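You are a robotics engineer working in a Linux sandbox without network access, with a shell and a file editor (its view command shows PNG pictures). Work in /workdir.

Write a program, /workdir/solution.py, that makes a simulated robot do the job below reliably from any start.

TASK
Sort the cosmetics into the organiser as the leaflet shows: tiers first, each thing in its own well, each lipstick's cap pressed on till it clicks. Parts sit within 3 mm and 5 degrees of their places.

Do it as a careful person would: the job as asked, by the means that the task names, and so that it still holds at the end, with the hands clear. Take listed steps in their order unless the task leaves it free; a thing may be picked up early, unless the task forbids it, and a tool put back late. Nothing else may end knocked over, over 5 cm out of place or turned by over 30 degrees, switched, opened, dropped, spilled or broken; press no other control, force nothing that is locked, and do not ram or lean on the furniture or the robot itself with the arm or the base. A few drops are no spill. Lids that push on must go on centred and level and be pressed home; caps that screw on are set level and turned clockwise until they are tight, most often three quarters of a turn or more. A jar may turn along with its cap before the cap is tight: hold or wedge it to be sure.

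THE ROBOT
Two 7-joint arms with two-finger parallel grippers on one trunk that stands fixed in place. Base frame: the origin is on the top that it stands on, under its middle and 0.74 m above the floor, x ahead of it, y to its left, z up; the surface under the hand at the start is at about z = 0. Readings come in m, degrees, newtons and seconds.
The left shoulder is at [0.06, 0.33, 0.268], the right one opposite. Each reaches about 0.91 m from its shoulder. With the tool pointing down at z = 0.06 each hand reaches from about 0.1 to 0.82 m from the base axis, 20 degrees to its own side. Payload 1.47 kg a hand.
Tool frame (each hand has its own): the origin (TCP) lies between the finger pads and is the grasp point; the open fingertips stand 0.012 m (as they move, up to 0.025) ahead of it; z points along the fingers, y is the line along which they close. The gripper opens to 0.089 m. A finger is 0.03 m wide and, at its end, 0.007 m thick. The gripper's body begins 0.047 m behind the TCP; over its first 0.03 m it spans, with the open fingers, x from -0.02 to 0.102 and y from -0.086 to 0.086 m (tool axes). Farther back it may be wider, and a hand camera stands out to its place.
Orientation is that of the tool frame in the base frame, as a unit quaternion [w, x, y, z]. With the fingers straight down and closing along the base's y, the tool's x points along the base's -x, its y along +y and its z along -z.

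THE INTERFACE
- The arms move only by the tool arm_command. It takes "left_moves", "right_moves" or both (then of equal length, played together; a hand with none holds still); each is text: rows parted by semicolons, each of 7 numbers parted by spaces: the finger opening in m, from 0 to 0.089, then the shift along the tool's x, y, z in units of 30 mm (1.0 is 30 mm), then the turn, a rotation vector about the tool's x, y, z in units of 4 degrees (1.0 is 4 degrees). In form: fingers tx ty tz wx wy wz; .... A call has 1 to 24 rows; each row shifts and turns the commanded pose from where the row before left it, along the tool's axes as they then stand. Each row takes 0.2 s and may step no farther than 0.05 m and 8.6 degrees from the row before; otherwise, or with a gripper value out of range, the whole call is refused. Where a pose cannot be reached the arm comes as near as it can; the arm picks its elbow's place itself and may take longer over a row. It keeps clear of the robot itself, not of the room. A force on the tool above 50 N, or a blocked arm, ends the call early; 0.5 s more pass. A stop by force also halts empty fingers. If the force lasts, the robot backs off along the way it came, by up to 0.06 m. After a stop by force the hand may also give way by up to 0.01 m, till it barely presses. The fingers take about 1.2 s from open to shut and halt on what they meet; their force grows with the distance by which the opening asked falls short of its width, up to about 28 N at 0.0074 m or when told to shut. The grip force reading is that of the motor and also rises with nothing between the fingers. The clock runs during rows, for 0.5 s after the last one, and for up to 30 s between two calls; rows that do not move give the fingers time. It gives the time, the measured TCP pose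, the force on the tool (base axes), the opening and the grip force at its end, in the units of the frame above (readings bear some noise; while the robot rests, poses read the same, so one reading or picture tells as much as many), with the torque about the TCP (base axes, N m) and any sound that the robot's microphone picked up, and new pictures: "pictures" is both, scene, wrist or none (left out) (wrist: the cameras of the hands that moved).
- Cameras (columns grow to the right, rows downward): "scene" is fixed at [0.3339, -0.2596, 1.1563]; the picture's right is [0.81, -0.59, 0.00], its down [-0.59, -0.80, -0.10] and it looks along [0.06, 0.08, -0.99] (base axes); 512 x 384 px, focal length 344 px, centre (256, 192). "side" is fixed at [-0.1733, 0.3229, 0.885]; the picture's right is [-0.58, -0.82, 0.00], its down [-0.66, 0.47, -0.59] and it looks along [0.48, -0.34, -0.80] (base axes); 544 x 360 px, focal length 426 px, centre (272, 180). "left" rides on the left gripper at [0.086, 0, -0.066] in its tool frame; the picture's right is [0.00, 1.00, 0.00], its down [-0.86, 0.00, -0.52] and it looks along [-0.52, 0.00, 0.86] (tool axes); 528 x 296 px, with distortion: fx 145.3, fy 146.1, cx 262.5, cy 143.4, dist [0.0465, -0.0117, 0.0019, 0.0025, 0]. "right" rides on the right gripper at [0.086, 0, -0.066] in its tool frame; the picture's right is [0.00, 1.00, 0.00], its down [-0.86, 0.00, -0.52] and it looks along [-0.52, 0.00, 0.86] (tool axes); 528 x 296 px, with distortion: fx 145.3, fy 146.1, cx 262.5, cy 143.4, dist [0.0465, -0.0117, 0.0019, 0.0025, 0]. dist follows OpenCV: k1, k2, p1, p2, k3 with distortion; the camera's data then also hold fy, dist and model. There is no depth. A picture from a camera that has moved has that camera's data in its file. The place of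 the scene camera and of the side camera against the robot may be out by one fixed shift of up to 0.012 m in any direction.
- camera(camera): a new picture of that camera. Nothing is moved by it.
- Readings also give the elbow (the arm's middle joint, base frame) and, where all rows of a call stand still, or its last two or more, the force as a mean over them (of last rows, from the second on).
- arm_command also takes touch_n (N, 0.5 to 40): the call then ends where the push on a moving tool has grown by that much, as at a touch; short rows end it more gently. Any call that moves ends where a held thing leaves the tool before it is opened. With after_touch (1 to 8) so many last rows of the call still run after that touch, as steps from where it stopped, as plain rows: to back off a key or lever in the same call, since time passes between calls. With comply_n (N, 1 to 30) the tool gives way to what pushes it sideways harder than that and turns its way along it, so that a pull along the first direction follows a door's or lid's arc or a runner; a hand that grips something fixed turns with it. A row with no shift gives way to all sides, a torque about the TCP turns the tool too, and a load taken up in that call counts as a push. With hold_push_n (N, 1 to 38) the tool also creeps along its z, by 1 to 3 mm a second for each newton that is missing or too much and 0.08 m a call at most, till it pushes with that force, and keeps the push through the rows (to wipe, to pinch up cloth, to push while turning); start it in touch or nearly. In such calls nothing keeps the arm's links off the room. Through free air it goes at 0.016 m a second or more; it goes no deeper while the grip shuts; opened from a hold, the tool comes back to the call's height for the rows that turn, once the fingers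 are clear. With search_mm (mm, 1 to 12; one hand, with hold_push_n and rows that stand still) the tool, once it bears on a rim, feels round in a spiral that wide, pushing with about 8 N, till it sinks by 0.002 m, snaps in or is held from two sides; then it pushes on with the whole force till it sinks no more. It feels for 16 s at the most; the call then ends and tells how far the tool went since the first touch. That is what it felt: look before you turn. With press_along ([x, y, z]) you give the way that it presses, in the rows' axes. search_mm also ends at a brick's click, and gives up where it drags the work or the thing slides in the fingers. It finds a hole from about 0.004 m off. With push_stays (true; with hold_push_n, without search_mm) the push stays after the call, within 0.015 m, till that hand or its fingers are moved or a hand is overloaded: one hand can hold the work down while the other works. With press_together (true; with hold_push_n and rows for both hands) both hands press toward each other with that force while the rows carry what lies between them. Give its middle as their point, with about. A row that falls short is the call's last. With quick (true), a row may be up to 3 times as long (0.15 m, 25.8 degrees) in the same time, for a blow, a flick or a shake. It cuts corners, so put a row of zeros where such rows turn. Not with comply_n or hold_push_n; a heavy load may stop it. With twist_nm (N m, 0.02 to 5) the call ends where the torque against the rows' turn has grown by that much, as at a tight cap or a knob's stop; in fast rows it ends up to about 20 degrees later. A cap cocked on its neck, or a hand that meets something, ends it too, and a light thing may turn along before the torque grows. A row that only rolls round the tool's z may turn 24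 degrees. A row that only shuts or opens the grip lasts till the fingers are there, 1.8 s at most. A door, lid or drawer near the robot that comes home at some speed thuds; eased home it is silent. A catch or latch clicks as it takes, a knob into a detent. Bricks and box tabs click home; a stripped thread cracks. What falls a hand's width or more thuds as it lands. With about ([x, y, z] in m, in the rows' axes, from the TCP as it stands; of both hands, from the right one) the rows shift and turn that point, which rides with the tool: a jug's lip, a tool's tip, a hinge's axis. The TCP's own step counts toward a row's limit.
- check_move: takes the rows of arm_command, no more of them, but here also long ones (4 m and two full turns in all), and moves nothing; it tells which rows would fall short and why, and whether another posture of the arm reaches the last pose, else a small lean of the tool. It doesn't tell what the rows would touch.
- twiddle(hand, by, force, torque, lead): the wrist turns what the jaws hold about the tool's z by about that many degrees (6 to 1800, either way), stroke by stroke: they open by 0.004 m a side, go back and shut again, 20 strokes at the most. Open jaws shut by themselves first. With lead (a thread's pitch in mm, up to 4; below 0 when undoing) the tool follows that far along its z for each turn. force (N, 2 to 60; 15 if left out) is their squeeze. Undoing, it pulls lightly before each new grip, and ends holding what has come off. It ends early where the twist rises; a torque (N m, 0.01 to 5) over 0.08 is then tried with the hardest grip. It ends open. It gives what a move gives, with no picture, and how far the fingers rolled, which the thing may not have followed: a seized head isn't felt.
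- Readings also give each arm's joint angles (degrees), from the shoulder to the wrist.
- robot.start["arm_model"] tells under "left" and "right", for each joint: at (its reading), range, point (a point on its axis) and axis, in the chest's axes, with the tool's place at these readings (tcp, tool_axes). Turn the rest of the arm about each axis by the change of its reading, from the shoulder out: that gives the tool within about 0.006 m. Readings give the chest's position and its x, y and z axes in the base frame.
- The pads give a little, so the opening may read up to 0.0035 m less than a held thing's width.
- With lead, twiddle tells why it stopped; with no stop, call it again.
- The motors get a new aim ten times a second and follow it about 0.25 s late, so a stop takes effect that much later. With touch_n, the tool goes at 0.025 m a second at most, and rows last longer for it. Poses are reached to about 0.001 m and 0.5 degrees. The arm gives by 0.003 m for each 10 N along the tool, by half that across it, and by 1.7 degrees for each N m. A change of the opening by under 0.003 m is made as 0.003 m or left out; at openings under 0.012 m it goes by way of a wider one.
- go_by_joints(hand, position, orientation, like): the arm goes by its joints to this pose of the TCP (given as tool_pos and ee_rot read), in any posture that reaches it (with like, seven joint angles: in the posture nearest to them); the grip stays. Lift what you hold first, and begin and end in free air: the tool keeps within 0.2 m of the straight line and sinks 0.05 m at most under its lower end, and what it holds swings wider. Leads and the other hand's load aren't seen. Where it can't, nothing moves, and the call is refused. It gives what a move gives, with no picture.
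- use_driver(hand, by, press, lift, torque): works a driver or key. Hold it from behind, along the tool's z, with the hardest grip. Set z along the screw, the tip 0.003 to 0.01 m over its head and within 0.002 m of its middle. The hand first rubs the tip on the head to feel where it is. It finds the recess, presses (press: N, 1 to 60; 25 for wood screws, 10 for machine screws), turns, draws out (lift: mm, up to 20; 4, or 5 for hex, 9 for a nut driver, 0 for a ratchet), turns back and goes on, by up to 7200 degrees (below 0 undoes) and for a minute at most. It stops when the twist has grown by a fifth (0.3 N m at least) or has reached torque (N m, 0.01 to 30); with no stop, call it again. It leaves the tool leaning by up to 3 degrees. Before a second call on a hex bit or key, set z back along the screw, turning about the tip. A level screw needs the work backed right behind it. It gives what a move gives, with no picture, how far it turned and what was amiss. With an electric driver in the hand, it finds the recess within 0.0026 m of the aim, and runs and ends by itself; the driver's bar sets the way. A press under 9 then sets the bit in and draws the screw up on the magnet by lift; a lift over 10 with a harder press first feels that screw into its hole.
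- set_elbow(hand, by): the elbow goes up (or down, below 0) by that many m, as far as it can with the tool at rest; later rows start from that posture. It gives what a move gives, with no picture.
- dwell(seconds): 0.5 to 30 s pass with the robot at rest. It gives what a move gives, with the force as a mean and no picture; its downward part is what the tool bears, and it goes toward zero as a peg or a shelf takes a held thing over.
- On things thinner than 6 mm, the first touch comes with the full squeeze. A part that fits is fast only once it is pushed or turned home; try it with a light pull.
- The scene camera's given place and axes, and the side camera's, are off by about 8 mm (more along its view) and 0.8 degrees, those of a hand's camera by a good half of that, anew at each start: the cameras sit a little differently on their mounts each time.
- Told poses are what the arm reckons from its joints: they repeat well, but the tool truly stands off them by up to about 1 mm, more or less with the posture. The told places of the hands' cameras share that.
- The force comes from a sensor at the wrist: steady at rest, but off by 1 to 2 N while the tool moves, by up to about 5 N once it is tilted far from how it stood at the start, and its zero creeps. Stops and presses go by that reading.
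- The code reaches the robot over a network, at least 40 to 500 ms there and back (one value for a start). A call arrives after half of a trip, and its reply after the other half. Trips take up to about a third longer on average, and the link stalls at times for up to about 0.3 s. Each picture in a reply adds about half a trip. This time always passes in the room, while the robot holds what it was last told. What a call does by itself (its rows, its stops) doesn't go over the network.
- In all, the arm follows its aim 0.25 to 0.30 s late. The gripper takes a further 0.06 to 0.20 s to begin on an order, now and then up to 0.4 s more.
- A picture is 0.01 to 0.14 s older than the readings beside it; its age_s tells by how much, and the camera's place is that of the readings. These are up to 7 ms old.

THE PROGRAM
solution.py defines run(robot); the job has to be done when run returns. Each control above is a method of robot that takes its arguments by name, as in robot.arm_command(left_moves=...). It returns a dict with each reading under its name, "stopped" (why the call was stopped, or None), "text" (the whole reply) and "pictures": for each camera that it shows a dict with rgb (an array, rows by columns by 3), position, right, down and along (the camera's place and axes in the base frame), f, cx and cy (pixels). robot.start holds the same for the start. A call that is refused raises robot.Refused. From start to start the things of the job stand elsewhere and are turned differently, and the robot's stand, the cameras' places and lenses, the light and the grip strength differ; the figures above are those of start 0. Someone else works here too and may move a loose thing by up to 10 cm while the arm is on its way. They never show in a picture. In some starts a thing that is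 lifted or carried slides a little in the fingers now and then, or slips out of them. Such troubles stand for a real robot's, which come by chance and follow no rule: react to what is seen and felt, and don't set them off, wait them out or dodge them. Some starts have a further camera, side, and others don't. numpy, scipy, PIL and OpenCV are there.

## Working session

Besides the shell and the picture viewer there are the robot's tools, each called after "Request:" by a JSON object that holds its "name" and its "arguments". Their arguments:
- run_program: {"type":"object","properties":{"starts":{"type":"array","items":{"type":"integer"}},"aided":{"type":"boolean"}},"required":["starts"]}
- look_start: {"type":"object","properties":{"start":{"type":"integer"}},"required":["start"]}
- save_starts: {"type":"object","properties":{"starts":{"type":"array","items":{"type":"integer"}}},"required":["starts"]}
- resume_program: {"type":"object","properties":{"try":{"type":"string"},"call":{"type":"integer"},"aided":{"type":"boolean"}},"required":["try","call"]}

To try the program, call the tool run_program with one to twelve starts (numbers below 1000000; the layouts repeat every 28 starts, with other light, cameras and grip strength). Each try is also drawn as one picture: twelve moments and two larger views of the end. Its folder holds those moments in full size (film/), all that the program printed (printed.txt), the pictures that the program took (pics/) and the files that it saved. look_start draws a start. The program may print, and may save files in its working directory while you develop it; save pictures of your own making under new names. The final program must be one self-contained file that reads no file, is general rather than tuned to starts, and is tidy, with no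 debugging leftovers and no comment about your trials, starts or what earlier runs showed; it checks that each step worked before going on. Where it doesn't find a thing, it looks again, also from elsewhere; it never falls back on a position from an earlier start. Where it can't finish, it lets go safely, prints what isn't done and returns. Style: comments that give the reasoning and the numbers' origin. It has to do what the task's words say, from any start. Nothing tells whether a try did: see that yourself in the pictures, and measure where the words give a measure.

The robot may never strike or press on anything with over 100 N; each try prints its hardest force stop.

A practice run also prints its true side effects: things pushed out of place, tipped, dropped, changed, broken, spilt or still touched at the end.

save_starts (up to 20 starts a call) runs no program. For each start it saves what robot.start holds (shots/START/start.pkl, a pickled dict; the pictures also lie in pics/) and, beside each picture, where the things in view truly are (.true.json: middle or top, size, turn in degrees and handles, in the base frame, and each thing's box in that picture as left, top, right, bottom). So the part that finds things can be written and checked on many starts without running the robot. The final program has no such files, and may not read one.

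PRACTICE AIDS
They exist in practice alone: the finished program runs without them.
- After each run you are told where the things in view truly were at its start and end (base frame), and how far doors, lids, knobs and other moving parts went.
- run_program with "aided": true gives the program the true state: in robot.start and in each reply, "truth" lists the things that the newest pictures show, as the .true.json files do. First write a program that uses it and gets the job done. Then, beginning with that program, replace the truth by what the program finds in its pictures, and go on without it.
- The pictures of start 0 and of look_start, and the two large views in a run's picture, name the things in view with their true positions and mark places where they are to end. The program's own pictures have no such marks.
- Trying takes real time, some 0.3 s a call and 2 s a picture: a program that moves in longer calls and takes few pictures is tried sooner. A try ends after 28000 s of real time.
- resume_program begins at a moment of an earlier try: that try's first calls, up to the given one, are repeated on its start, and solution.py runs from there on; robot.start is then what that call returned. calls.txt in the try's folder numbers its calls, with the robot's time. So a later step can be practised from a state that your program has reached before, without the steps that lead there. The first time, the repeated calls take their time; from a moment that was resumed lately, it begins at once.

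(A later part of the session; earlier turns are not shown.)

View /workdir/tmp/a.png

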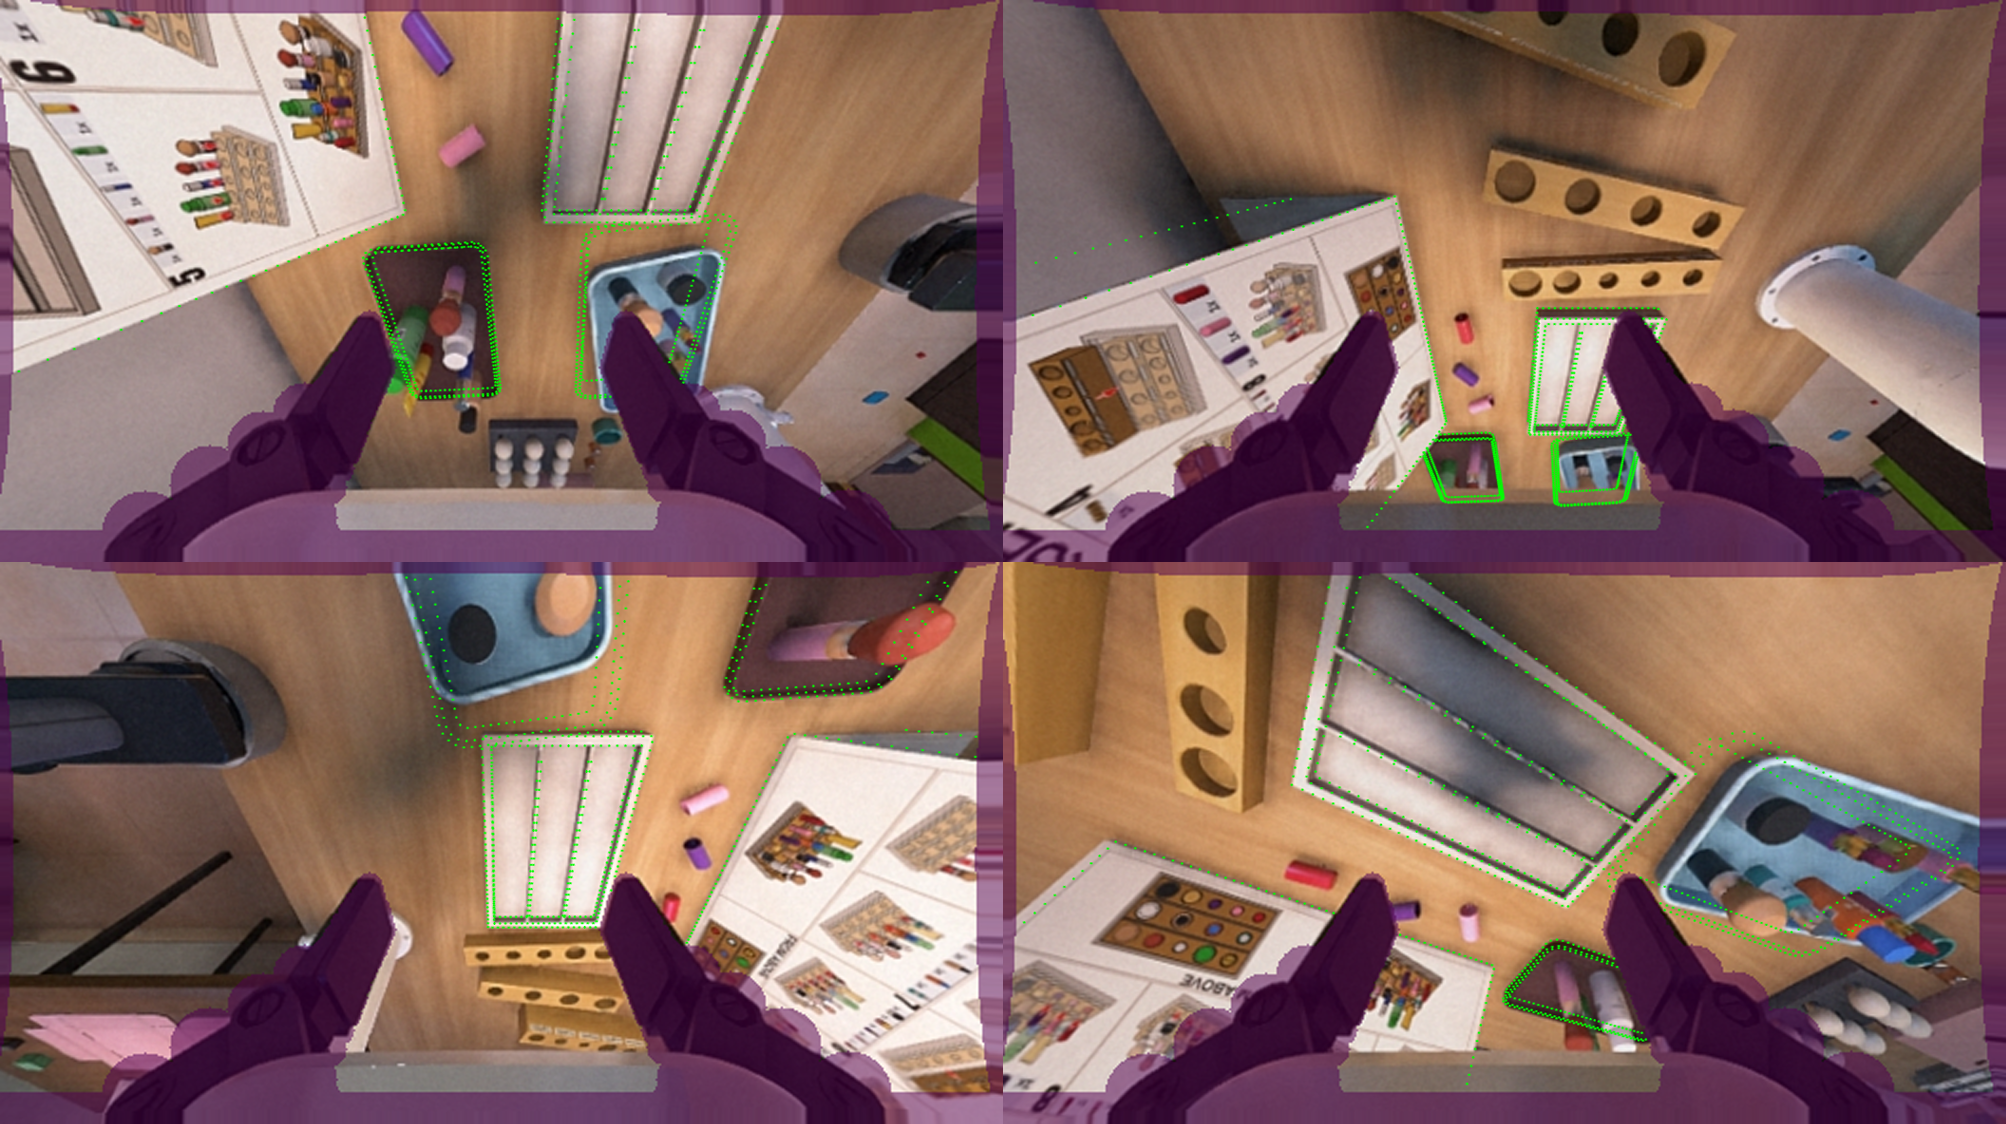

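```bash
cd /workdir && ls -la . src dev && wc -l src/*.py && cat src/a_geometry.py src/b1_paints.py
```

```text
.:
total 52
drwxr-xr-x  9 agent agent  4096 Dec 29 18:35 .
drwxr-xr-x 22 root  root   4096 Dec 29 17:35 ..
drwxr-xr-x  2 agent agent  4096 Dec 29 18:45 dev
drwxr-xr-x  2 agent agent  4096 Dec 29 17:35 pics
drwxr-xr-x 21 agent agent  4096 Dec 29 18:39 runs
drwxr-xr-x 30 agent agent  4096 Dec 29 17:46 shots
-rw-r--r--  1 agent agent 12017 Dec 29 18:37 solution.py
drwxr-xr-x  2 agent agent  4096 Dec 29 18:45 src
drwxr-xr-x  3 agent agent  4096 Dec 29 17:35 start0
drwxr-xr-x  2 agent agent  4096 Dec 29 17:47 tmp
-rw-r--r--  1 agent agent   598 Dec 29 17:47 tools_m.py

dev:
total 88
drwxr-xr-x 2 agent agent 4096 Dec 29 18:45 .
drwxr-xr-x 9 agent agent 4096 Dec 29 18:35 ..
-rw-r--r-- 1 agent agent 2218 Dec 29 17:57 P1.pkl
-rw-r--r-- 1 agent agent 3139 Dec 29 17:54 ba.py
-rw-r--r-- 1 agent agent 2904 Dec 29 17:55 cal_l.pkl
-rw-r--r-- 1 agent agent 4056 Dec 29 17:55 cal_r.pkl
-rw-r--r-- 1 agent agent 3322 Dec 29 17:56 ef.py
-rw-r--r-- 1 agent agent 2692 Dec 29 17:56 f1.py
-rw-r--r-- 1 agent agent 1097 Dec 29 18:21 f2.py
-rw-r--r-- 1 agent agent  793 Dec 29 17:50 geo.py
-rw-r--r-- 1 agent agent 1502 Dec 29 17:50 head0.py
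-rw-r--r-- 1 agent agent 2660 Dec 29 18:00 head1.py
-rw-r--r-- 1 agent agent 5387 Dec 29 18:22 head2.py
-rw-r--r-- 1 agent agent 1187 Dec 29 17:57 ik.py
-rw-r--r-- 1 agent agent  248 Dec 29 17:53 l4.py
-rw-r--r-- 1 agent agent  452 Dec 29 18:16 l8.py
-rw-r--r-- 1 agent agent 1120 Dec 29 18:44 logs.py
-rw-r--r-- 1 agent agent  985 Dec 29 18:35 rec.py
-rw-r--r-- 1 agent agent  908 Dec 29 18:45 t1.py
-rw-r--r-- 1 agent agent 1282 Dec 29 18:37 t_survey.py
-rw-r--r-- 1 agent agent  924 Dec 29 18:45 vw.py

src:
total 56
drwxr-xr-x 2 agent agent  4096 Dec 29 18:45 .
drwxr-xr-x 9 agent agent  4096 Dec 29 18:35 ..
-rw-r--r-- 1 agent agent  2271 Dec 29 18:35 a_geometry.py
-rw-r--r-- 1 agent agent  2596 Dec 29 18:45 b1_paints.py
-rw-r--r-- 1 agent agent  7649 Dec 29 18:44 b2_shapes.py
-rw-r--r-- 1 agent agent  3912 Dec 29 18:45 b3_things.py
-rw-r--r-- 1 agent agent  1640 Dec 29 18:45 b4_hand.py
-rw-r--r-- 1 agent agent 15406 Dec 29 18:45 c_vision.py
-rw-r--r-- 1 agent agent  7586 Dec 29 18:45 d_arm.py
   79 src/a_geometry.py
   53 src/b1_paints.py
  147 src/b2_shapes.py
   71 src/b3_things.py
   34 src/b4_hand.py
  297 src/c_vision.py
  149 src/d_arm.py
  830 total
"""Sorts the cosmetics into the organiser: tiers, then the rows from the back, then the caps.

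Every thing has a small model (outline and colours). The hand cameras' pictures are searched for
it by colour, and its edges then give its place to a few tenths of a millimetre. The same models
tell which way of holding a thing leaves the fingers room. Each part goes through one loop: look,
grip, look, carry, look, feel it home, let go, look.

Lengths are in mm and angles in degrees, except where the robot is spoken to. A pose is a 4 x 4
matrix in the base frame.
"""
import cv2
import numpy as np
from scipy.spatial.transform import Rotation


# ---------------------------------------------------------------------------------------------
# Poses
# ---------------------------------------------------------------------------------------------

def make_pose(position=(0, 0, 0), axes=None):
    pose = np.eye(4)
    pose[:3, 3] = position
    if axes is not None:
        pose[:3, :3] = axes
    return pose


def shift(x=0.0, y=0.0, z=0.0):
    return make_pose((x, y, z))


def turn(x=0.0, y=0.0, z=0.0):
    """The pose of a rotation vector."""
    return make_pose(axes=cv2.Rodrigues(np.radians([x, y, z]))[0])


def inverse(pose):
    return make_pose(-pose[:3, 3] @ pose[:3, :3], pose[:3, :3].T)


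def transform(pose, points):
    return points @ pose[:3, :3].T + pose[:3, 3]


def rotation_vector(pose):
    return np.degrees(Rotation.from_matrix(pose[:3, :3]).as_rotvec())


def heading(vector):
    return np.degrees(np.arctan2(vector[1], vector[0]))


def wrap(angle):
    return (angle + 180) % 360 - 180


def unit(vectors):
    return vectors / (np.linalg.norm(vectors, axis=-1, keepdims=True) + 1e-12)


def gap(a, b):
    """How far two poses lie apart: (distance, angle)."""
    between = inverse(a) @ b
    return np.linalg.norm(between[:3, 3]), np.linalg.norm(rotation_vector(between))


def tool_pose(position, yaw, lean=0.0):
    """Fingers down. At yaw 0 the camera is on the robot's side; a lean above 0 lowers it."""
    return shift(*position) @ turn(z=yaw) @ turn(y=180 - lean)


def tool_yaw(pose):
    return heading(pose[:3, 1]) - 90


class Trouble(Exception):
    """A step didn't work; whoever catches this looks again and tries anew."""


# ---------------------------------------------------------------------------------------------
# Colours
# ---------------------------------------------------------------------------------------------

WOOD = (178, 135, 98)
PAINTS = {
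    "ochre": (180, 138, 72), "stone": (205, 190, 182), "sky": (110, 145, 170), "maroon": (70, 42, 48),
    "paper": (215, 205, 200), "red": (160, 35, 40), "pink": (220, 130, 165), "purple": (90, 45, 130),
    "red bullet": (140, 40, 45), "pink bullet": (180, 80, 115), "purple bullet": (115, 40, 85),
    "gold": (140, 115, 55), "hollow": (50, 25, 35), "yellow": (190, 160, 40), "aloe": (80, 140, 80),
    "green": (50, 150, 50), "navy": (45, 45, 120), "silver": (125, 125, 135), "rose": (160, 100, 135),
    "copper": (140, 105, 90), "rust": (160, 75, 60), "black": (45, 43, 45), "peach": (205, 155, 120),
    "teal": (70, 140, 140), "orange": (185, 100, 55), "blue": (60, 100, 190), "beige": (160, 115, 85),
    "white": (185, 175, 180), "grey": (100, 115, 125),
}
PAINT_INDEX = {name: k for k, name in enumerate(PAINTS)}
PAINT_INDEX["any"] = len(PAINTS)
LEVELS = 40


def colour_codes(rgb):
    """Numbers a colour; the steps are finer in the dark."""
    levels = np.minimum(np.sqrt(rgb / 256) * LEVELS, LEVELS - 1).astype(np.int32)
    return (levels[..., 0] * LEVELS + levels[..., 1]) * LEVELS + levels[..., 2]


def colour_odds(rgb, spread=1.0):
    """The log likelihood of every colour code for a paint, in any light."""
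    steps = 256 * ((np.arange(LEVELS) + 0.5) / LEVELS) ** 2
    colours = np.log(np.stack(np.meshgrid(steps, steps, steps, indexing="ij"), -1).reshape(-1, 3) + 8)
    middle = np.log(np.add(rgb, 8.0))
    changes = np.array([[0.33, 0.33, 0.33], [0.09, 0, -0.1], 0.25 * (middle - middle.mean())])
    scatter = changes.T @ changes + (0.035 * spread) ** 2 * np.eye(3)
    away = colours - middle
    squares = (away @ np.linalg.inv(scatter) * away).sum(1)
    return -5.5 * np.log1p(squares / 8) - 0.5 * np.log(np.linalg.det(scatter))


def colour_evidence():
    """From -1 to 1: how much more a colour looks like a paint than like any background."""
    odds = {name: colour_odds(rgb) for name, rgb in PAINTS.items()}
    odds["wood"] = colour_odds(WOOD)
    table = []
    for name in PAINTS:
        rivals = [odds[other] for other in ("wood", "ochre", "stone", "sky", "maroon")
                  if other != name and (name, other) != ("paper", "stone")]
        table.append(np.tanh((odds[name] - np.maximum(np.max(rivals, 0), -1)) / 3))
    return np.array(table + [0 * table[0]], np.float32)


EVIDENCE = colour_evidence()
```

```bash
cd /workdir && cat src/b2_shapes.py src/b3_things.py src/b4_hand.py
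```

```text
# ---------------------------------------------------------------------------------------------
# Shapes
# ---------------------------------------------------------------------------------------------

class Shape:
    """A solid swept round an outline, which is a point for round things or else a rectangle.

    The profile goes up the outside and over the top. Its rows are (offset from the outline,
    height, colour from there to the next row). With a crimp, the outline is drawn out along x
    toward the top, as on a tube. Marks are further edges, each a pair of points and tangents.
    """

    CELL, APRON = 0.5, 40.0     # the grid of the distance table, and how far it reaches out

    def __init__(self, profile, half=(0, 0), corner=0, crimp=0, marks=()):
        self.half, self.corner, self.crimp = np.array(half, float), corner, crimp
        self.rows = np.array([row[:2] for row in profile], float)
        self.paints = [row[2] for row in profile[:-1]]
        self.height = self.rows[:, 1].max()
        self.radius = self.rows[:, 0].max()
        self.round = not self.half.any()
        self.reach = np.hypot(np.linalg.norm(self.half) + self.radius + crimp, self.height / 2)
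        self.spacing = 3.0 if self.round else 8.0
        self._make_skin()
        self._make_edges(marks)
        self._make_table()

    def _half_at(self, z):
        drawn = np.interp(z, [self.rows[-3, 1], self.height], [0, self.crimp]) if self.crimp else 0
        return self.half[0] + drawn, self.half[1]

    def ring(self, offset, z, count=None, spacing=None):
        """Evenly spaced points round the solid, and their level normals."""
        corner = max(self.corner + offset, 0.01)
        angles = np.radians(np.add.outer([0, 90, 180, 270], np.linspace(0, 90, 19))).ravel()
        normals = np.c_[np.cos(angles), np.sin(angles)]
        signs = np.repeat([[1, 1], [-1, 1], [-1, -1], [1, -1]], 19, axis=0)
        loop = np.c_[signs * (np.add(self._half_at(z), offset) - corner) + corner * normals, normals]
        loop = np.r_[loop, loop[:1]]
        along = np.r_[0, np.cumsum(np.linalg.norm(np.diff(loop[:, :2], axis=0), axis=1))]
        count = count or max(3, round(along[-1] / spacing))
        stops = (np.arange(count) + 0.5) / count * along[-1]
        x, y, nx, ny = (np.interp(stops, along, column) for column in loop.T)
        return np.c_[x, y, np.full(count, z)], unit(np.c_[nx, ny, np.zeros(count)])

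    def _make_skin(self):
        """Points spread over the surface, each with its normal, its area and its paint."""
        spacing = 4.5 if self.round else self.half.min() / 3.5
        skin = []
        for start, end, paint in zip(self.rows, self.rows[1:], self.paints):
            length, (out, up) = np.linalg.norm(end - start), unit(end - start)
            count = max(1, round(length / spacing))
            for offset, z in start + np.outer((np.arange(count) + 0.5) / count, end - start):
                points, level = self.ring(offset, z, spacing=spacing)
                area = np.linalg.norm(points[1] - points[0]) * length / count
                skin.append(np.c_[points, level * up + [0, 0, -out],
                                  np.tile([area, PAINT_INDEX[paint]], (len(points), 1))])
        skin = np.vstack(skin)
        self.skin, self.normals = skin[:, :3], skin[:, 3:6]
        self.areas, self.skin_paints = skin[:, 6], skin[:, 7].astype(int)

    def _make_edges(self, marks):
        """Rings where the paint changes or the profile bends, and the marks."""
        edges, ways = list(marks), unit(np.diff(self.rows, axis=0))
        for k in range(len(self.rows) - 1):
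            if self.rows[k, 0] + self.half.min() > 0 and (
                    k == 0 or self.paints[k] != self.paints[k - 1] or ways[k] @ ways[k - 1] < 0.8):
                points, level = self.ring(*self.rows[k], spacing=self.spacing)
                edges.append((points, np.cross([0, 0, 1], level)))
        self.edge_points, self.edge_tangents = (np.vstack(part) for part in zip(*edges))
        rings = np.array([self.ring(*row, count=48)[0] for row in self.rows])
        self.hull = rings[:, ::2].reshape(-1, 3)
        tall = (np.diff(self.rows[:, 1]) > 2.5) & self.round
        self.walls = rings[:-1][tall], rings[1:][tall]

    def _make_table(self):
        """The signed distance from the surface, over offset and height."""
        self.origin = np.array([-self.half.min(), -self.APRON])
        size = ((np.array([self.radius, self.height]) + self.APRON - self.origin) / self.CELL)
        inside = np.zeros(size[::-1].astype(int), np.uint8)
        outline = np.r_[[[self.origin[0], self.rows[0, 1]]], self.rows]
        cv2.fillPoly(inside, [np.round((outline - self.origin) / self.CELL).astype(np.int32)], 1)
        self.table = self.CELL * (cv2.distanceTransform(1 - inside, cv2.DIST_L2, 5)
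                                  - cv2.distanceTransform(inside, cv2.DIST_L2, 5) + inside)

    def offset(self, points):
        half_x, half_y = self._half_at(points[..., 2])
        x, y = abs(points[..., 0]) - half_x + self.corner, abs(points[..., 1]) - half_y + self.corner
        return (np.hypot(np.maximum(x, 0), np.maximum(y, 0))
                + np.minimum(np.maximum(x, y), 0) - self.corner)

    def distance(self, points):
        cells = (np.stack([self.offset(points), points[..., 2]], -1) - self.origin) / self.CELL
        kept = np.clip(np.round(cells), 0, np.subtract(self.table.shape[::-1], 1)).astype(int)
        beyond = np.maximum(abs(cells - kept).max(-1) - 0.5, 0)
        return self.table[kept[..., 1], kept[..., 0]] + self.CELL * beyond

    def edges(self, eye):
        """Edge points and tangents as seen from the eye: the fixed ones and the walls' outline."""
        lower, upper = self.walls
        across = np.roll(lower + upper, -1, axis=1) - np.roll(lower + upper, 1, axis=1)
        facing = (np.cross(across, upper - lower) * (eye - lower)).sum(-1)
        following = np.roll(facing, -1, axis=1)
        points, tangents = [self.edge_points], [self.edge_tangents]
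        for wall, k in zip(*np.nonzero(facing * following < 0)):
            part = facing[wall, k] / (facing[wall, k] - following[wall, k])
            line = line_mark(*((1 - part) * ring[wall, k] + part * ring[wall, (k + 1) % 48]
                               for ring in (lower, upper)), spacing=self.spacing)
            points.append(line[0])
            tangents.append(line[1])
        return np.vstack(points), np.vstack(tangents)


def line_mark(start, end, spacing):
    way = np.subtract(end, start)
    count = max(1, round(np.linalg.norm(way) / spacing))
    return start + np.outer((np.arange(count) + 0.5) / count, way), np.tile(unit(way), (count, 1))


def circle_mark(x, z, radius):
    angles = np.linspace(0, 2 * np.pi, 20, endpoint=False)
    out = np.c_[np.cos(angles), np.sin(angles), 0 * angles]
    return [x, 0, z] + radius * out, np.cross([0, 0, 1], out)


class Body:
    """A thing of the job: its shape, and its pose once it has been found."""

    def __init__(self, name, shape, grip_height=None):
        self.name, self.shape, self.grip_height = name, shape, grip_height
        self.pose = None
        self.holder, self.seat = None, None    # the body that it belongs in, and its pose in that
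        self.done = False

    def centre(self):
        return transform(self.pose, np.array([0, 0, self.shape.height / 2]))

    def distance(self, points):
        return self.shape.distance(transform(inverse(self.pose), points))

    def upright(self):
        return self.pose[2, 2] > 0.9

    def home(self):
        return self.holder.pose @ self.seat


# ---------------------------------------------------------------------------------------------
# The things of the job. Sizes were measured in close pictures from the hand cameras, and the
# wells' depths by touch. Which thing goes where is read off the leaflet.
# ---------------------------------------------------------------------------------------------

def bottle(*rows, crimp=0):
    """A round thing from (radius, height, colour) rows, closed at the foot and on top."""
    return Shape([(0, 0, rows[0][2]), *rows, (0, rows[-1][1])], crimp=crimp)


def lipstick(paint):
    return bottle((10.5, 0, paint), (10.5, 34, paint), (7.8, 34, "gold"), (7.8, 52, "gold"),
                  (5.8, 52, paint + " bullet"), (5.8, 62, paint + " bullet"),
                  (1.7, 70, paint + " bullet"))


def cap(paint):
    return Shape([(0, 40, "hollow"), (8.4, 40, "hollow"), (8.4, 0, paint), (10.5, 0, paint),
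                  (10.5, 42, paint), (0, 42)])


COSMETICS = {
    "tube": bottle((13, 0, "red"), (13, 17, "yellow"), (0.8, 98, "yellow"), crimp=16),
    "aloe": bottle((17.5, 0, "aloe"), (17.5, 82, "green"), (13.5, 86, "green"), (13.5, 112, "green")),
    "mascara": bottle((9.5, 0, "navy"), (9.5, 60, "silver"), (9.5, 96, "silver")),
    "blusher": bottle((11.5, 0, "rose"), (11.5, 49, "copper"), (11.5, 64, "rust"), (10, 64, "rust"), (15.5, 88, "rust"), (13, 97, "rust"), (7.5, 102, "rust")),
    "kabuki": bottle((15, 0, "black"), (15, 34, "copper"), (15, 48, "peach"), (13.5, 48, "peach"), (19, 71, "peach"), (16, 79, "peach"), (10, 83, "peach")),
    "cologne": bottle((12.5, 0, "teal"), (12.5, 46, "teal"), (9, 50, "silver"), (9, 72, "silver")),
    "primer": bottle((14, 0, "orange"), (14, 55, "orange"), (10.5, 59, "blue"), (10.5, 84, "blue")),
    "foundation": bottle((16, 0, "beige"), (16, 52, "beige"), (11.6, 57, "black"), (11.6, 86, "black")),
    "milk": bottle((18, 0, "white"), (18, 58, "white"), (13.3, 64, "white"), (13.3, 84, "white")),
    "red lipstick": lipstick("red"),
    "pink lipstick": lipstick("pink"),
    "purple lipstick": lipstick("purple"),
    "glitter": bottle((15.5, 0, "rose"), (15.5, 22, "gold"), (15.5, 37, "gold")),
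    "wax": bottle((18.5, 0, "grey"), (18.5, 25, "black"), (18.5, 40, "black")),
}

# Each tier: its height, its wells' depth, its slot's y in the base, and its wells from left to
# right. In a tier's frame, and the base's, x runs to the right and the labels face -y.
TIERS = {
    "low tier": (25, 16, -50.6, ["red lipstick", "pink lipstick", "purple lipstick", "glitter", "wax"]),
    "middle tier": (40, 20, 0.0, ["cologne", "primer", "foundation", "milk"]),
    "high tier": (55, 24, 50.6, ["tube", "aloe", "mascara", "blusher", "kabuki"]),
}
WELL_PLAY = 0.7        # a well's radius over that of its thing's foot
BASE_FLOOR = 10.0


def wells(names):
    return zip(np.linspace(-97.5, 97.5, len(names)), names)


def tier(height, names):
    return Shape([(0, 0, "ochre"), (0, height, "ochre"), (-23, height)], half=(125, 23),
                 marks=[circle_mark(x, height, COSMETICS[name].rows[1, 0] + WELL_PLAY)
                        for x, name in wells(names)])


BASE = Shape([(0, 0, "stone"), (0, 22, "stone"), (-9, 22, "stone"), (-9, BASE_FLOOR, "stone"),
              (-83.2, BASE_FLOOR)], half=(134.8, 83.2),
             marks=[line_mark((-115, y, 22), (115, y, 22), 10) for y in (-26.8, -23.8, 23.8, 26.8)])
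BLUE_TRAY = Shape([(-10, 0, "sky"), (0, 25, "sky"), (-6, 25, "sky"), (-14, 3, "sky"), (-82, 3)],
                  half=(146, 82), corner=25)
DARK_TRAY = Shape([(-4, 0, "maroon"), (0, 12, "maroon"), (-4, 12, "maroon"), (-8, 4, "maroon"), (-74, 4)],
                  half=(138, 74), corner=18)
# The leaflet is the face of a slab that takes in its stand. It leans back by 30.
LEAFLET = Shape([(0, 0, "any"), (0, 100, "paper"), (-150, 100)], half=(210, 150))
LEAFLET_REST = shift(z=130) @ turn(x=60) @ shift(z=-100)


# ---------------------------------------------------------------------------------------------
# The hand, as balls (x, y, z, radius) in the tool frame
# ---------------------------------------------------------------------------------------------

WIDEST = 89.0
CAMERA = make_pose((86.45, 0, -66)) @ turn(y=-31.14) @ turn(z=90)


def fingertip(opening):
    """How far the tips stand ahead of the TCP: each finger swings on links 55 long."""
    return np.sqrt(55 ** 2 - (opening / 2 - 9) ** 2) - 29.9


def balls(start, end, radius, half_width):
    """A slab of balls between two (y, z) points, and its mirror image."""
    count = int(np.linalg.norm(np.subtract(end, start)) / (1.3 * radius)) + 2
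    across = np.linspace(radius - half_width, half_width - radius, int(1.4 * half_width / radius) + 1)
    return [(x, side * y, z, radius) for y, z in np.linspace(start, end, count)
            for x in across for side in (-1, 1)]


def finger_balls(opening):
    y, z = opening / 2, fingertip(opening)
    return np.array(balls((y + 3.5, z - 3), (y + 3.5, z - 45), 3.6, 15.5)        # the pad's plate
                    + balls((y + 9, z - 36), (y + 26, z - 61), 8, 16)            # the finger's root
                    + balls((y + 26, z - 61), (35, -91), 8, 16)                  # outer link
                    + balls((y + 11, z - 46), (20, -76), 7, 19))                 # inner link


HOUSING = np.array(balls((0, -67), (30, -67), 20, 20) + balls((0, -105), (15, -105), 38, 38)
                   + [(x, y, -67, 20) for x in (30, 56, 82) for y in (-32, 0, 32)]
                   + [(0, 0, z, 50) for z in (-150, -200, -250)])
```

```bash
cd /workdir && cat src/c_vision.py
```

```text
# ---------------------------------------------------------------------------------------------
# Seeing
# ---------------------------------------------------------------------------------------------

RAY_STOPS = np.r_[2.5, 4, np.arange(6, 40, 3), np.arange(42, 190, 6)]


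class View:
    """One picture of a hand camera, undistorted, with the place that it was taken from."""

    def __init__(self, arm):
        picture = arm.reply["pictures"][arm.side]
        self.arm, self.width = arm, arm.width()
        self.lens = np.array([[picture["f"], 0, picture["cx"]],
                              [0, picture["fy"], picture["cy"]], [0, 0, 1]])
        self.size = picture["rgb"].shape[1::-1]
        maps = cv2.initUndistortRectifyMap(self.lens, np.array(picture["dist"]), None, self.lens,
                                           self.size, cv2.CV_32FC1)
        self.rgb = cv2.remap(picture["rgb"], *maps, cv2.INTER_CUBIC, borderMode=cv2.BORDER_REPLICATE)
        self.framed = ((maps[0] > 2) & (maps[0] < self.size[0] - 3)
                       & (maps[1] > 2) & (maps[1] < self.size[1] - 3))
        # The camera's axes are told with more digits than the tool's.
        axes = Rotation.from_matrix(np.transpose(
            [picture[key] for key in ("right", "down", "along")])).as_matrix()
        self.tool = make_pose(arm.pose()[:3, 3], axes @ CAMERA[:3, :3].T)
        # In logarithms an edge is as strong in shadow as in light.
        self.logs = np.log(cv2.GaussianBlur(self.rgb.astype(np.float32), (0, 0), 0.7) + 20)
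        across, down = (cv2.Sobel(self.logs, -1, *order, scale=1 / 8) for order in ((1, 0), (0, 1)))
        self.grain = np.stack([(across ** 2 - down ** 2).sum(-1), 2 * (across * down).sum(-1)], -1)
        self.refresh()

    def aim(self):
        self.camera = self.tool @ self.arm.mount
        self.eye = self.camera[:3, 3]
        self.matrix = self.lens @ inverse(self.camera)[:3]

    def refresh(self):
        """Works out what depends on the camera's mount and tint."""
        self.aim()
        self.codes = colour_codes(cv2.GaussianBlur(self.rgb, (0, 0), 0.6) * self.arm.tint)
        hidden = (~self.framed).astype(np.uint8)
        hand = finger_balls(self.width)
        pixels, depths = self.project(transform(self.tool, hand[:, :3]))
        for pixel, depth, radius in zip(pixels, depths, hand[:, 3]):
            size = radius * self.lens[0, 0] / depth + self.arm.doubt
            cv2.circle(hidden, (round(pixel[0]), round(pixel[1])), round(size), 1, -1)
        housing = self.project(transform(self.tool, np.array([[37.0, 0, -58]])))[0][0, 1]
        hidden[int(housing - 4 * self.arm.doubt):] = 1
        self.clear = hidden == 0

    def project(self, points):
        seen = points @ self.matrix[:, :3].T + self.matrix[:, 3]
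        depths = np.maximum(seen[..., 2], 1)
        return seen[..., :2] / depths[..., None], depths

    def cells(self, points):
        """The row and column that each point falls on; what is outside falls on the frame."""
        pixels = self.project(points)[0] + 0.5
        return (np.clip(pixels[..., 1], 0, self.size[1] - 1).astype(int),
                np.clip(pixels[..., 0], 0, self.size[0] - 1).astype(int))

    def normals(self, points, tangents):
        way = unit(self.project(points + 0.1 * tangents)[0] - self.project(points)[0])
        return np.stack([way[..., 1], -way[..., 0]], -1)


def transform_all(poses, points):
    return points @ poses[:, :3, :3].transpose(0, 2, 1) + poses[:, None, :3, 3]


class Sighting:
    """The parts of a body that a view would show if the body stood at about this pose."""

    def __init__(self, view, body, pose, others):
        self.view, self.body, self.pose, shape = view, body, pose, body.shape
        eye = transform(inverse(pose), view.eye)
        centre = transform(pose, np.array([0, 0, shape.height / 2]))
        way = unit(view.eye - centre)
        self.blockers = [other for other in others if other is not body and np.linalg.norm(
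            np.cross(way, other.centre() - centre)) < shape.reach + other.shape.reach]
        facing = (shape.normals * unit(eye - shape.skin)).sum(1)
        chosen = np.nonzero(facing > 0.15)[0]
        chosen = chosen[self._visible(shape.skin[chosen])]
        self.skin, self.paints = shape.skin[chosen], shape.skin_paints[chosen]
        depths = view.project(transform(pose, self.skin))[1]
        self.pixel_counts = (shape.areas * facing)[chosen] * (view.lens[0, 0] / depths) ** 2
        points, tangents = shape.edges(eye)
        chosen = self._visible(points)
        self.points, self.tangents = points[chosen], tangents[chosen]
        self.across = view.normals(transform(pose, self.points), self.tangents @ pose[:3, :3].T)
        self.scale = view.lens[0, 0] / np.maximum(
            np.linalg.norm(eye - self.points, axis=1), 100)        # pixels per mm

    def _visible(self, local):
        points = transform(self.pose, local)
        visible = self.view.clear[self.view.cells(points)] & (points[:, 2] > -2)
        rays = points[:, None] + RAY_STOPS[:, None] * unit(self.view.eye - points)[:, None]
        own = transform(inverse(self.pose), rays[visible])
        visible[visible] = self.body.shape.distance(own).min(1) > -0.7
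        for other in self.blockers:
            visible[visible] = other.distance(rays[visible]).min(1) > 1.0
        return visible

    def rate(self, poses):
        """For each pose: the sums of colour and of edge evidence, and their weights."""
        view = self.view
        cells = view.cells(transform_all(poses, self.skin))
        colour = (EVIDENCE[self.paints, view.codes[cells]] * view.clear[cells]) @ self.pixel_counts
        cells = view.cells(transform_all(poses, self.points))
        x, y = self.across.T
        power = np.maximum((view.grain[cells] * np.c_[x * x - y * y, 2 * x * y]).sum(-1), 0)
        edge = (power / (power + EDGE_POWER) * view.clear[cells]) @ self.scale ** 2
        return np.array([colour, edge]), np.array([self.pixel_counts.sum(), (self.scale ** 2).sum()])

    def measure(self, pose, reach):
        """Finds each edge point's edge within so many pixels, to a fraction of a pixel.

        Gives the points in the body's frame, the pixels found, their normals and their weights.
        """
        view, points = self.view, transform(pose, self.points)
        pixels = view.project(points)[0]
        across = view.normals(points, self.tangents @ pose[:3, :3].T)
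        steps = np.arange(-reach - 1, reach + 1.01, 0.5)
        strip = (pixels[:, None, None] + steps[:, None, None] * across[:, None, None]
                 + np.array([-0.8, 0, 0.8])[:, None] * (across @ [[0, 1], [-1, 0]])[:, None, None])
        strip = strip.reshape(len(points), -1, 2).astype(np.float32)
        values = cv2.remap(view.logs, strip, None, cv2.INTER_CUBIC)
        values = np.exp(0.7 * values).reshape(len(points), len(steps), 3, 3).mean(2)
        slope = np.linalg.norm(values[:, 2:] - values[:, :-2], axis=2)
        before, at, after, steps = slope[:, :-2], slope[:, 1:-1], slope[:, 2:], steps[2:-2]
        merit = ((at > before) & (at >= after)) * np.sqrt(at) * np.exp(-1.4 * (steps / reach) ** 2)
        best = np.arange(len(points)), merit.argmax(1)
        before, at, after = before[best], at[best], after[best]
        offsets = steps[best[1]] + 0.25 * (before - after) / np.minimum(before - 2 * at + after, -1e-6)
        contrast = at / (0.7 * np.linalg.norm(values[:, len(steps) // 2 + 2], axis=1) / np.sqrt(3))
        weights = np.clip(contrast / 0.12 - 0.15, 0, 1) * (merit[best] > 0)
        return self.points, pixels + offsets[:, None] * across, across, weights


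EDGE_POWER = 0.05 ** 2


def sightings(views, body, pose, others, most=8):
    """Sightings from the nearest views that show some of the body."""
    centre = transform(pose, np.array([0, 0, body.shape.height / 2]))
    found = []
    for view in sorted(views, key=lambda view: np.linalg.norm(view.eye - centre)):
        hull = transform(pose, body.shape.hull)
        if len(found) < most and view.clear[view.cells(hull)].mean() > 0.15:
            sighting = Sighting(view, body, pose, others)
            if len(sighting.points) >= 8:
                found.append(sighting)
    return found


def likeness(seen, poses):
    """How well the pictures agree with each pose: colour from -1 to 1 and edges from 0 to 1."""
    if not seen:
        return np.zeros((2, len(poses)))
    sums, weights = (sum(part) for part in zip(*(sighting.rate(poses) for sighting in seen)))
    return sums / (weights + [30, 3])[:, None]       # a glimpse of a few pixels counts for little


def slid(pose, pivot, steps):
    """Copies of a pose, slid along the table and turned about an upright: steps of (x, y, yaw)."""
    cos, sin = np.cos(np.radians(steps[:, 2])), np.sin(np.radians(steps[:, 2]))
    moves = np.tile(np.eye(4), (len(steps), 1, 1))
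    moves[:, 0, 0], moves[:, 0, 1], moves[:, 1, 0], moves[:, 1, 1] = cos, -sin, sin, cos
    moves[:, :2, 3] = steps[:, :2] + pivot[:2]
    return moves @ shift(-pivot[0], -pivot[1]) @ pose


def spins(body, pose):
    """Whether turning the body about an upright changes its look."""
    return not body.shape.round or body.shape.crimp > 0 or abs(pose[2, 2]) < 0.9


def settle(seen, body, pose, span):
    """The likest pose within about span of this one, by grids that grow finer."""
    turns = np.arange(-2, 3) if spins(body, pose) else [0]
    grid = np.stack(np.meshgrid(np.arange(-3, 4), np.arange(-3, 4), turns), -1).reshape(-1, 3)
    lever = body.shape.crimp or body.shape.reach
    step = span / 3
    while True:
        centre = transform(pose, np.array([0, 0, body.shape.height / 2]))
        poses = slid(pose, centre, grid * [step, step, min(np.degrees(step / lever), 15)])
        colour, edge = likeness(seen, poses)
        pose = poses[(colour + edge * min(1.5, 3 / step)).argmax()]
        if step < 1:
            return pose
        step /= 2.2


def slopes_of(view, points, across):
    """How each edge point's pixel moves along its normal as the point moves."""
    pixels, depths = view.project(points)
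    rows = view.matrix[:, :3]
    return (across @ rows[:2] - np.outer((across * pixels).sum(1), rows[2])) / depths[:, None], pixels


def twist_rows(slopes, points, frame):
    """The same for a shift (mm) and a turn (degrees) of the points in this frame."""
    moments = np.radians(np.cross(points - frame[:3, 3], slopes))
    return np.c_[slopes @ frame[:3, :3], moments @ frame[:3, :3]]


def twist(values):
    return shift(*values[:3]) @ turn(*values[3:])


def adjust(seen, freedoms, arm=None, reaches=(2.5, 2, 1.5)):
    """Moves bodies, and the camera of the arm if one is given, till the edges fit best.

    freedoms maps each body to a frame and to how far the body is likely to be out along and about
    that frame's axes. Changes the bodies' poses and the arm's mount. The first edges are sought
    round each sighting's own pose. Gives the weight of the edges that fit in the end.
    """
    order = {body: 6 * k for k, body in enumerate(freedoms)}
    sigmas = np.concatenate([sigma for _, sigma in freedoms.values()]
                            + [[6, 6, 6, 0.7, 0.7, 0.7] if arm else np.zeros(6)])
    starts, mount = {body: body.pose for body in freedoms}, arm and arm.mount
    values, support = np.zeros(len(sigmas)), 0
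    for number, reach in enumerate(reaches):
        edges = [s.measure(s.body.pose if number else s.pose, reach) for s in seen]
        for tolerance in (4, 1.5, 0.6) if number == 0 else (0.5, 0.35):
            normal, pull, support = np.eye(len(sigmas)), -values, 0
            for sighting, (local, found, across, weights) in zip(seen, edges):
                view, body = sighting.view, sighting.body
                points = transform(body.pose, local)
                slopes, pixels = slopes_of(view, points, across)
                misses = ((found - pixels) * across).sum(1)
                weights = weights / (1 + (misses / tolerance) ** 2)
                columns = np.r_[order[body]:order[body] + 6, -6:0]
                rows = np.c_[twist_rows(slopes, points, freedoms[body][0]),
                             -twist_rows(slopes, points, view.camera)] * sigmas[columns]
                # Neighbouring points err together, so each counts as if 0.7 pixels out.
                normal[np.ix_(columns, columns)] += rows.T * weights @ rows / 0.7 ** 2
                pull[columns] += rows.T * weights @ misses / 0.7 ** 2
                support += weights.sum()
            values = values + np.linalg.solve(normal, pull)
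            for body, (frame, _) in freedoms.items():
                change = twist((values * sigmas)[order[body]:order[body] + 6])
                body.pose = frame @ change @ inverse(frame) @ starts[body]
            if arm:
                arm.mount = mount @ twist((values * sigmas)[-6:])
                for sighting in seen:
                    sighting.view.aim()
    return support


def on_table(body):
    """The freedom of a body that rests on something level."""
    return shift(*body.centre()), np.array([8, 8, 0, 0, 0, 15 * spins(body, body.pose)])


def candidates(views, body, rest, cells, count=5):
    """The few places among the cells (x, y, z of the floor) that look most like the body.

    rest is the body's pose over a cell. First the upright over each cell is tested for any of
    the body's colours, then the best cells are tested with its whole skin at every turn.
    """
    shape = body.shape
    top = transform(rest, shape.hull)[:, 2].max()
    palette = EVIDENCE[np.unique(shape.skin_paints)].max(0)
    probes = cells[:, None] + np.outer([0.35, 0.6, 0.9], [0, 0, top])
    sums, weights = 0, 0.3
    for view in views:
        at = view.cells(probes)
        weight = view.clear[at] * (300 / np.linalg.norm(probes - view.eye, axis=-1)) ** 4
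        sums, weights = sums + (palette[view.codes[at]] * weight).sum(1), weights + weight.sum(1)
    yaws = [0]
    if spins(body, rest):
        yaws = np.arange(0, 360 if shape.round and not shape.crimp or shape is LEAFLET else 180, 15)
    cells = cells[np.argsort(-sums / weights)[:1500 if len(yaws) == 1 else 250]]
    steps = np.array([(x, y, yaw) for x, y, _ in cells for yaw in yaws])
    poses = slid(rest, np.zeros(3), steps)
    poses[:, 2, 3] += np.repeat(cells[:, 2], len(yaws))
    few = np.searchsorted(np.cumsum(shape.areas), (np.arange(90) + 0.5) / 90 * shape.areas.sum())
    points = transform_all(poses, shape.skin[few]).astype(np.float32)
    normals = (shape.normals[few] @ poses[:, :3, :3].transpose(0, 2, 1)).astype(np.float32)
    sums, weights = 0, 2.0
    for view in views:
        at, way = view.cells(points), view.eye.astype(np.float32) - points
        length = np.sqrt(np.einsum("ijk,ijk->ij", way, way))
        weight = view.clear[at] * np.maximum(np.einsum("ijk,ijk->ij", normals, way), 0) / length
        weight *= (300 / length) ** 3
        sums = sums + (EVIDENCE[shape.skin_paints[few], view.codes[at]] * weight).sum(1)
        weights = weights + weight.sum(1)
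    merits, best = sums / weights, []
    apart = 1.5 * max(shape.half.min(), shape.radius)
    while len(best) < count and merits.max() > -0.5:
        k = merits.argmax()
        best.append(poses[k])
        merits[np.linalg.norm(steps[:, :2] - steps[k, :2], axis=1) < apart] = -1
    return best
```

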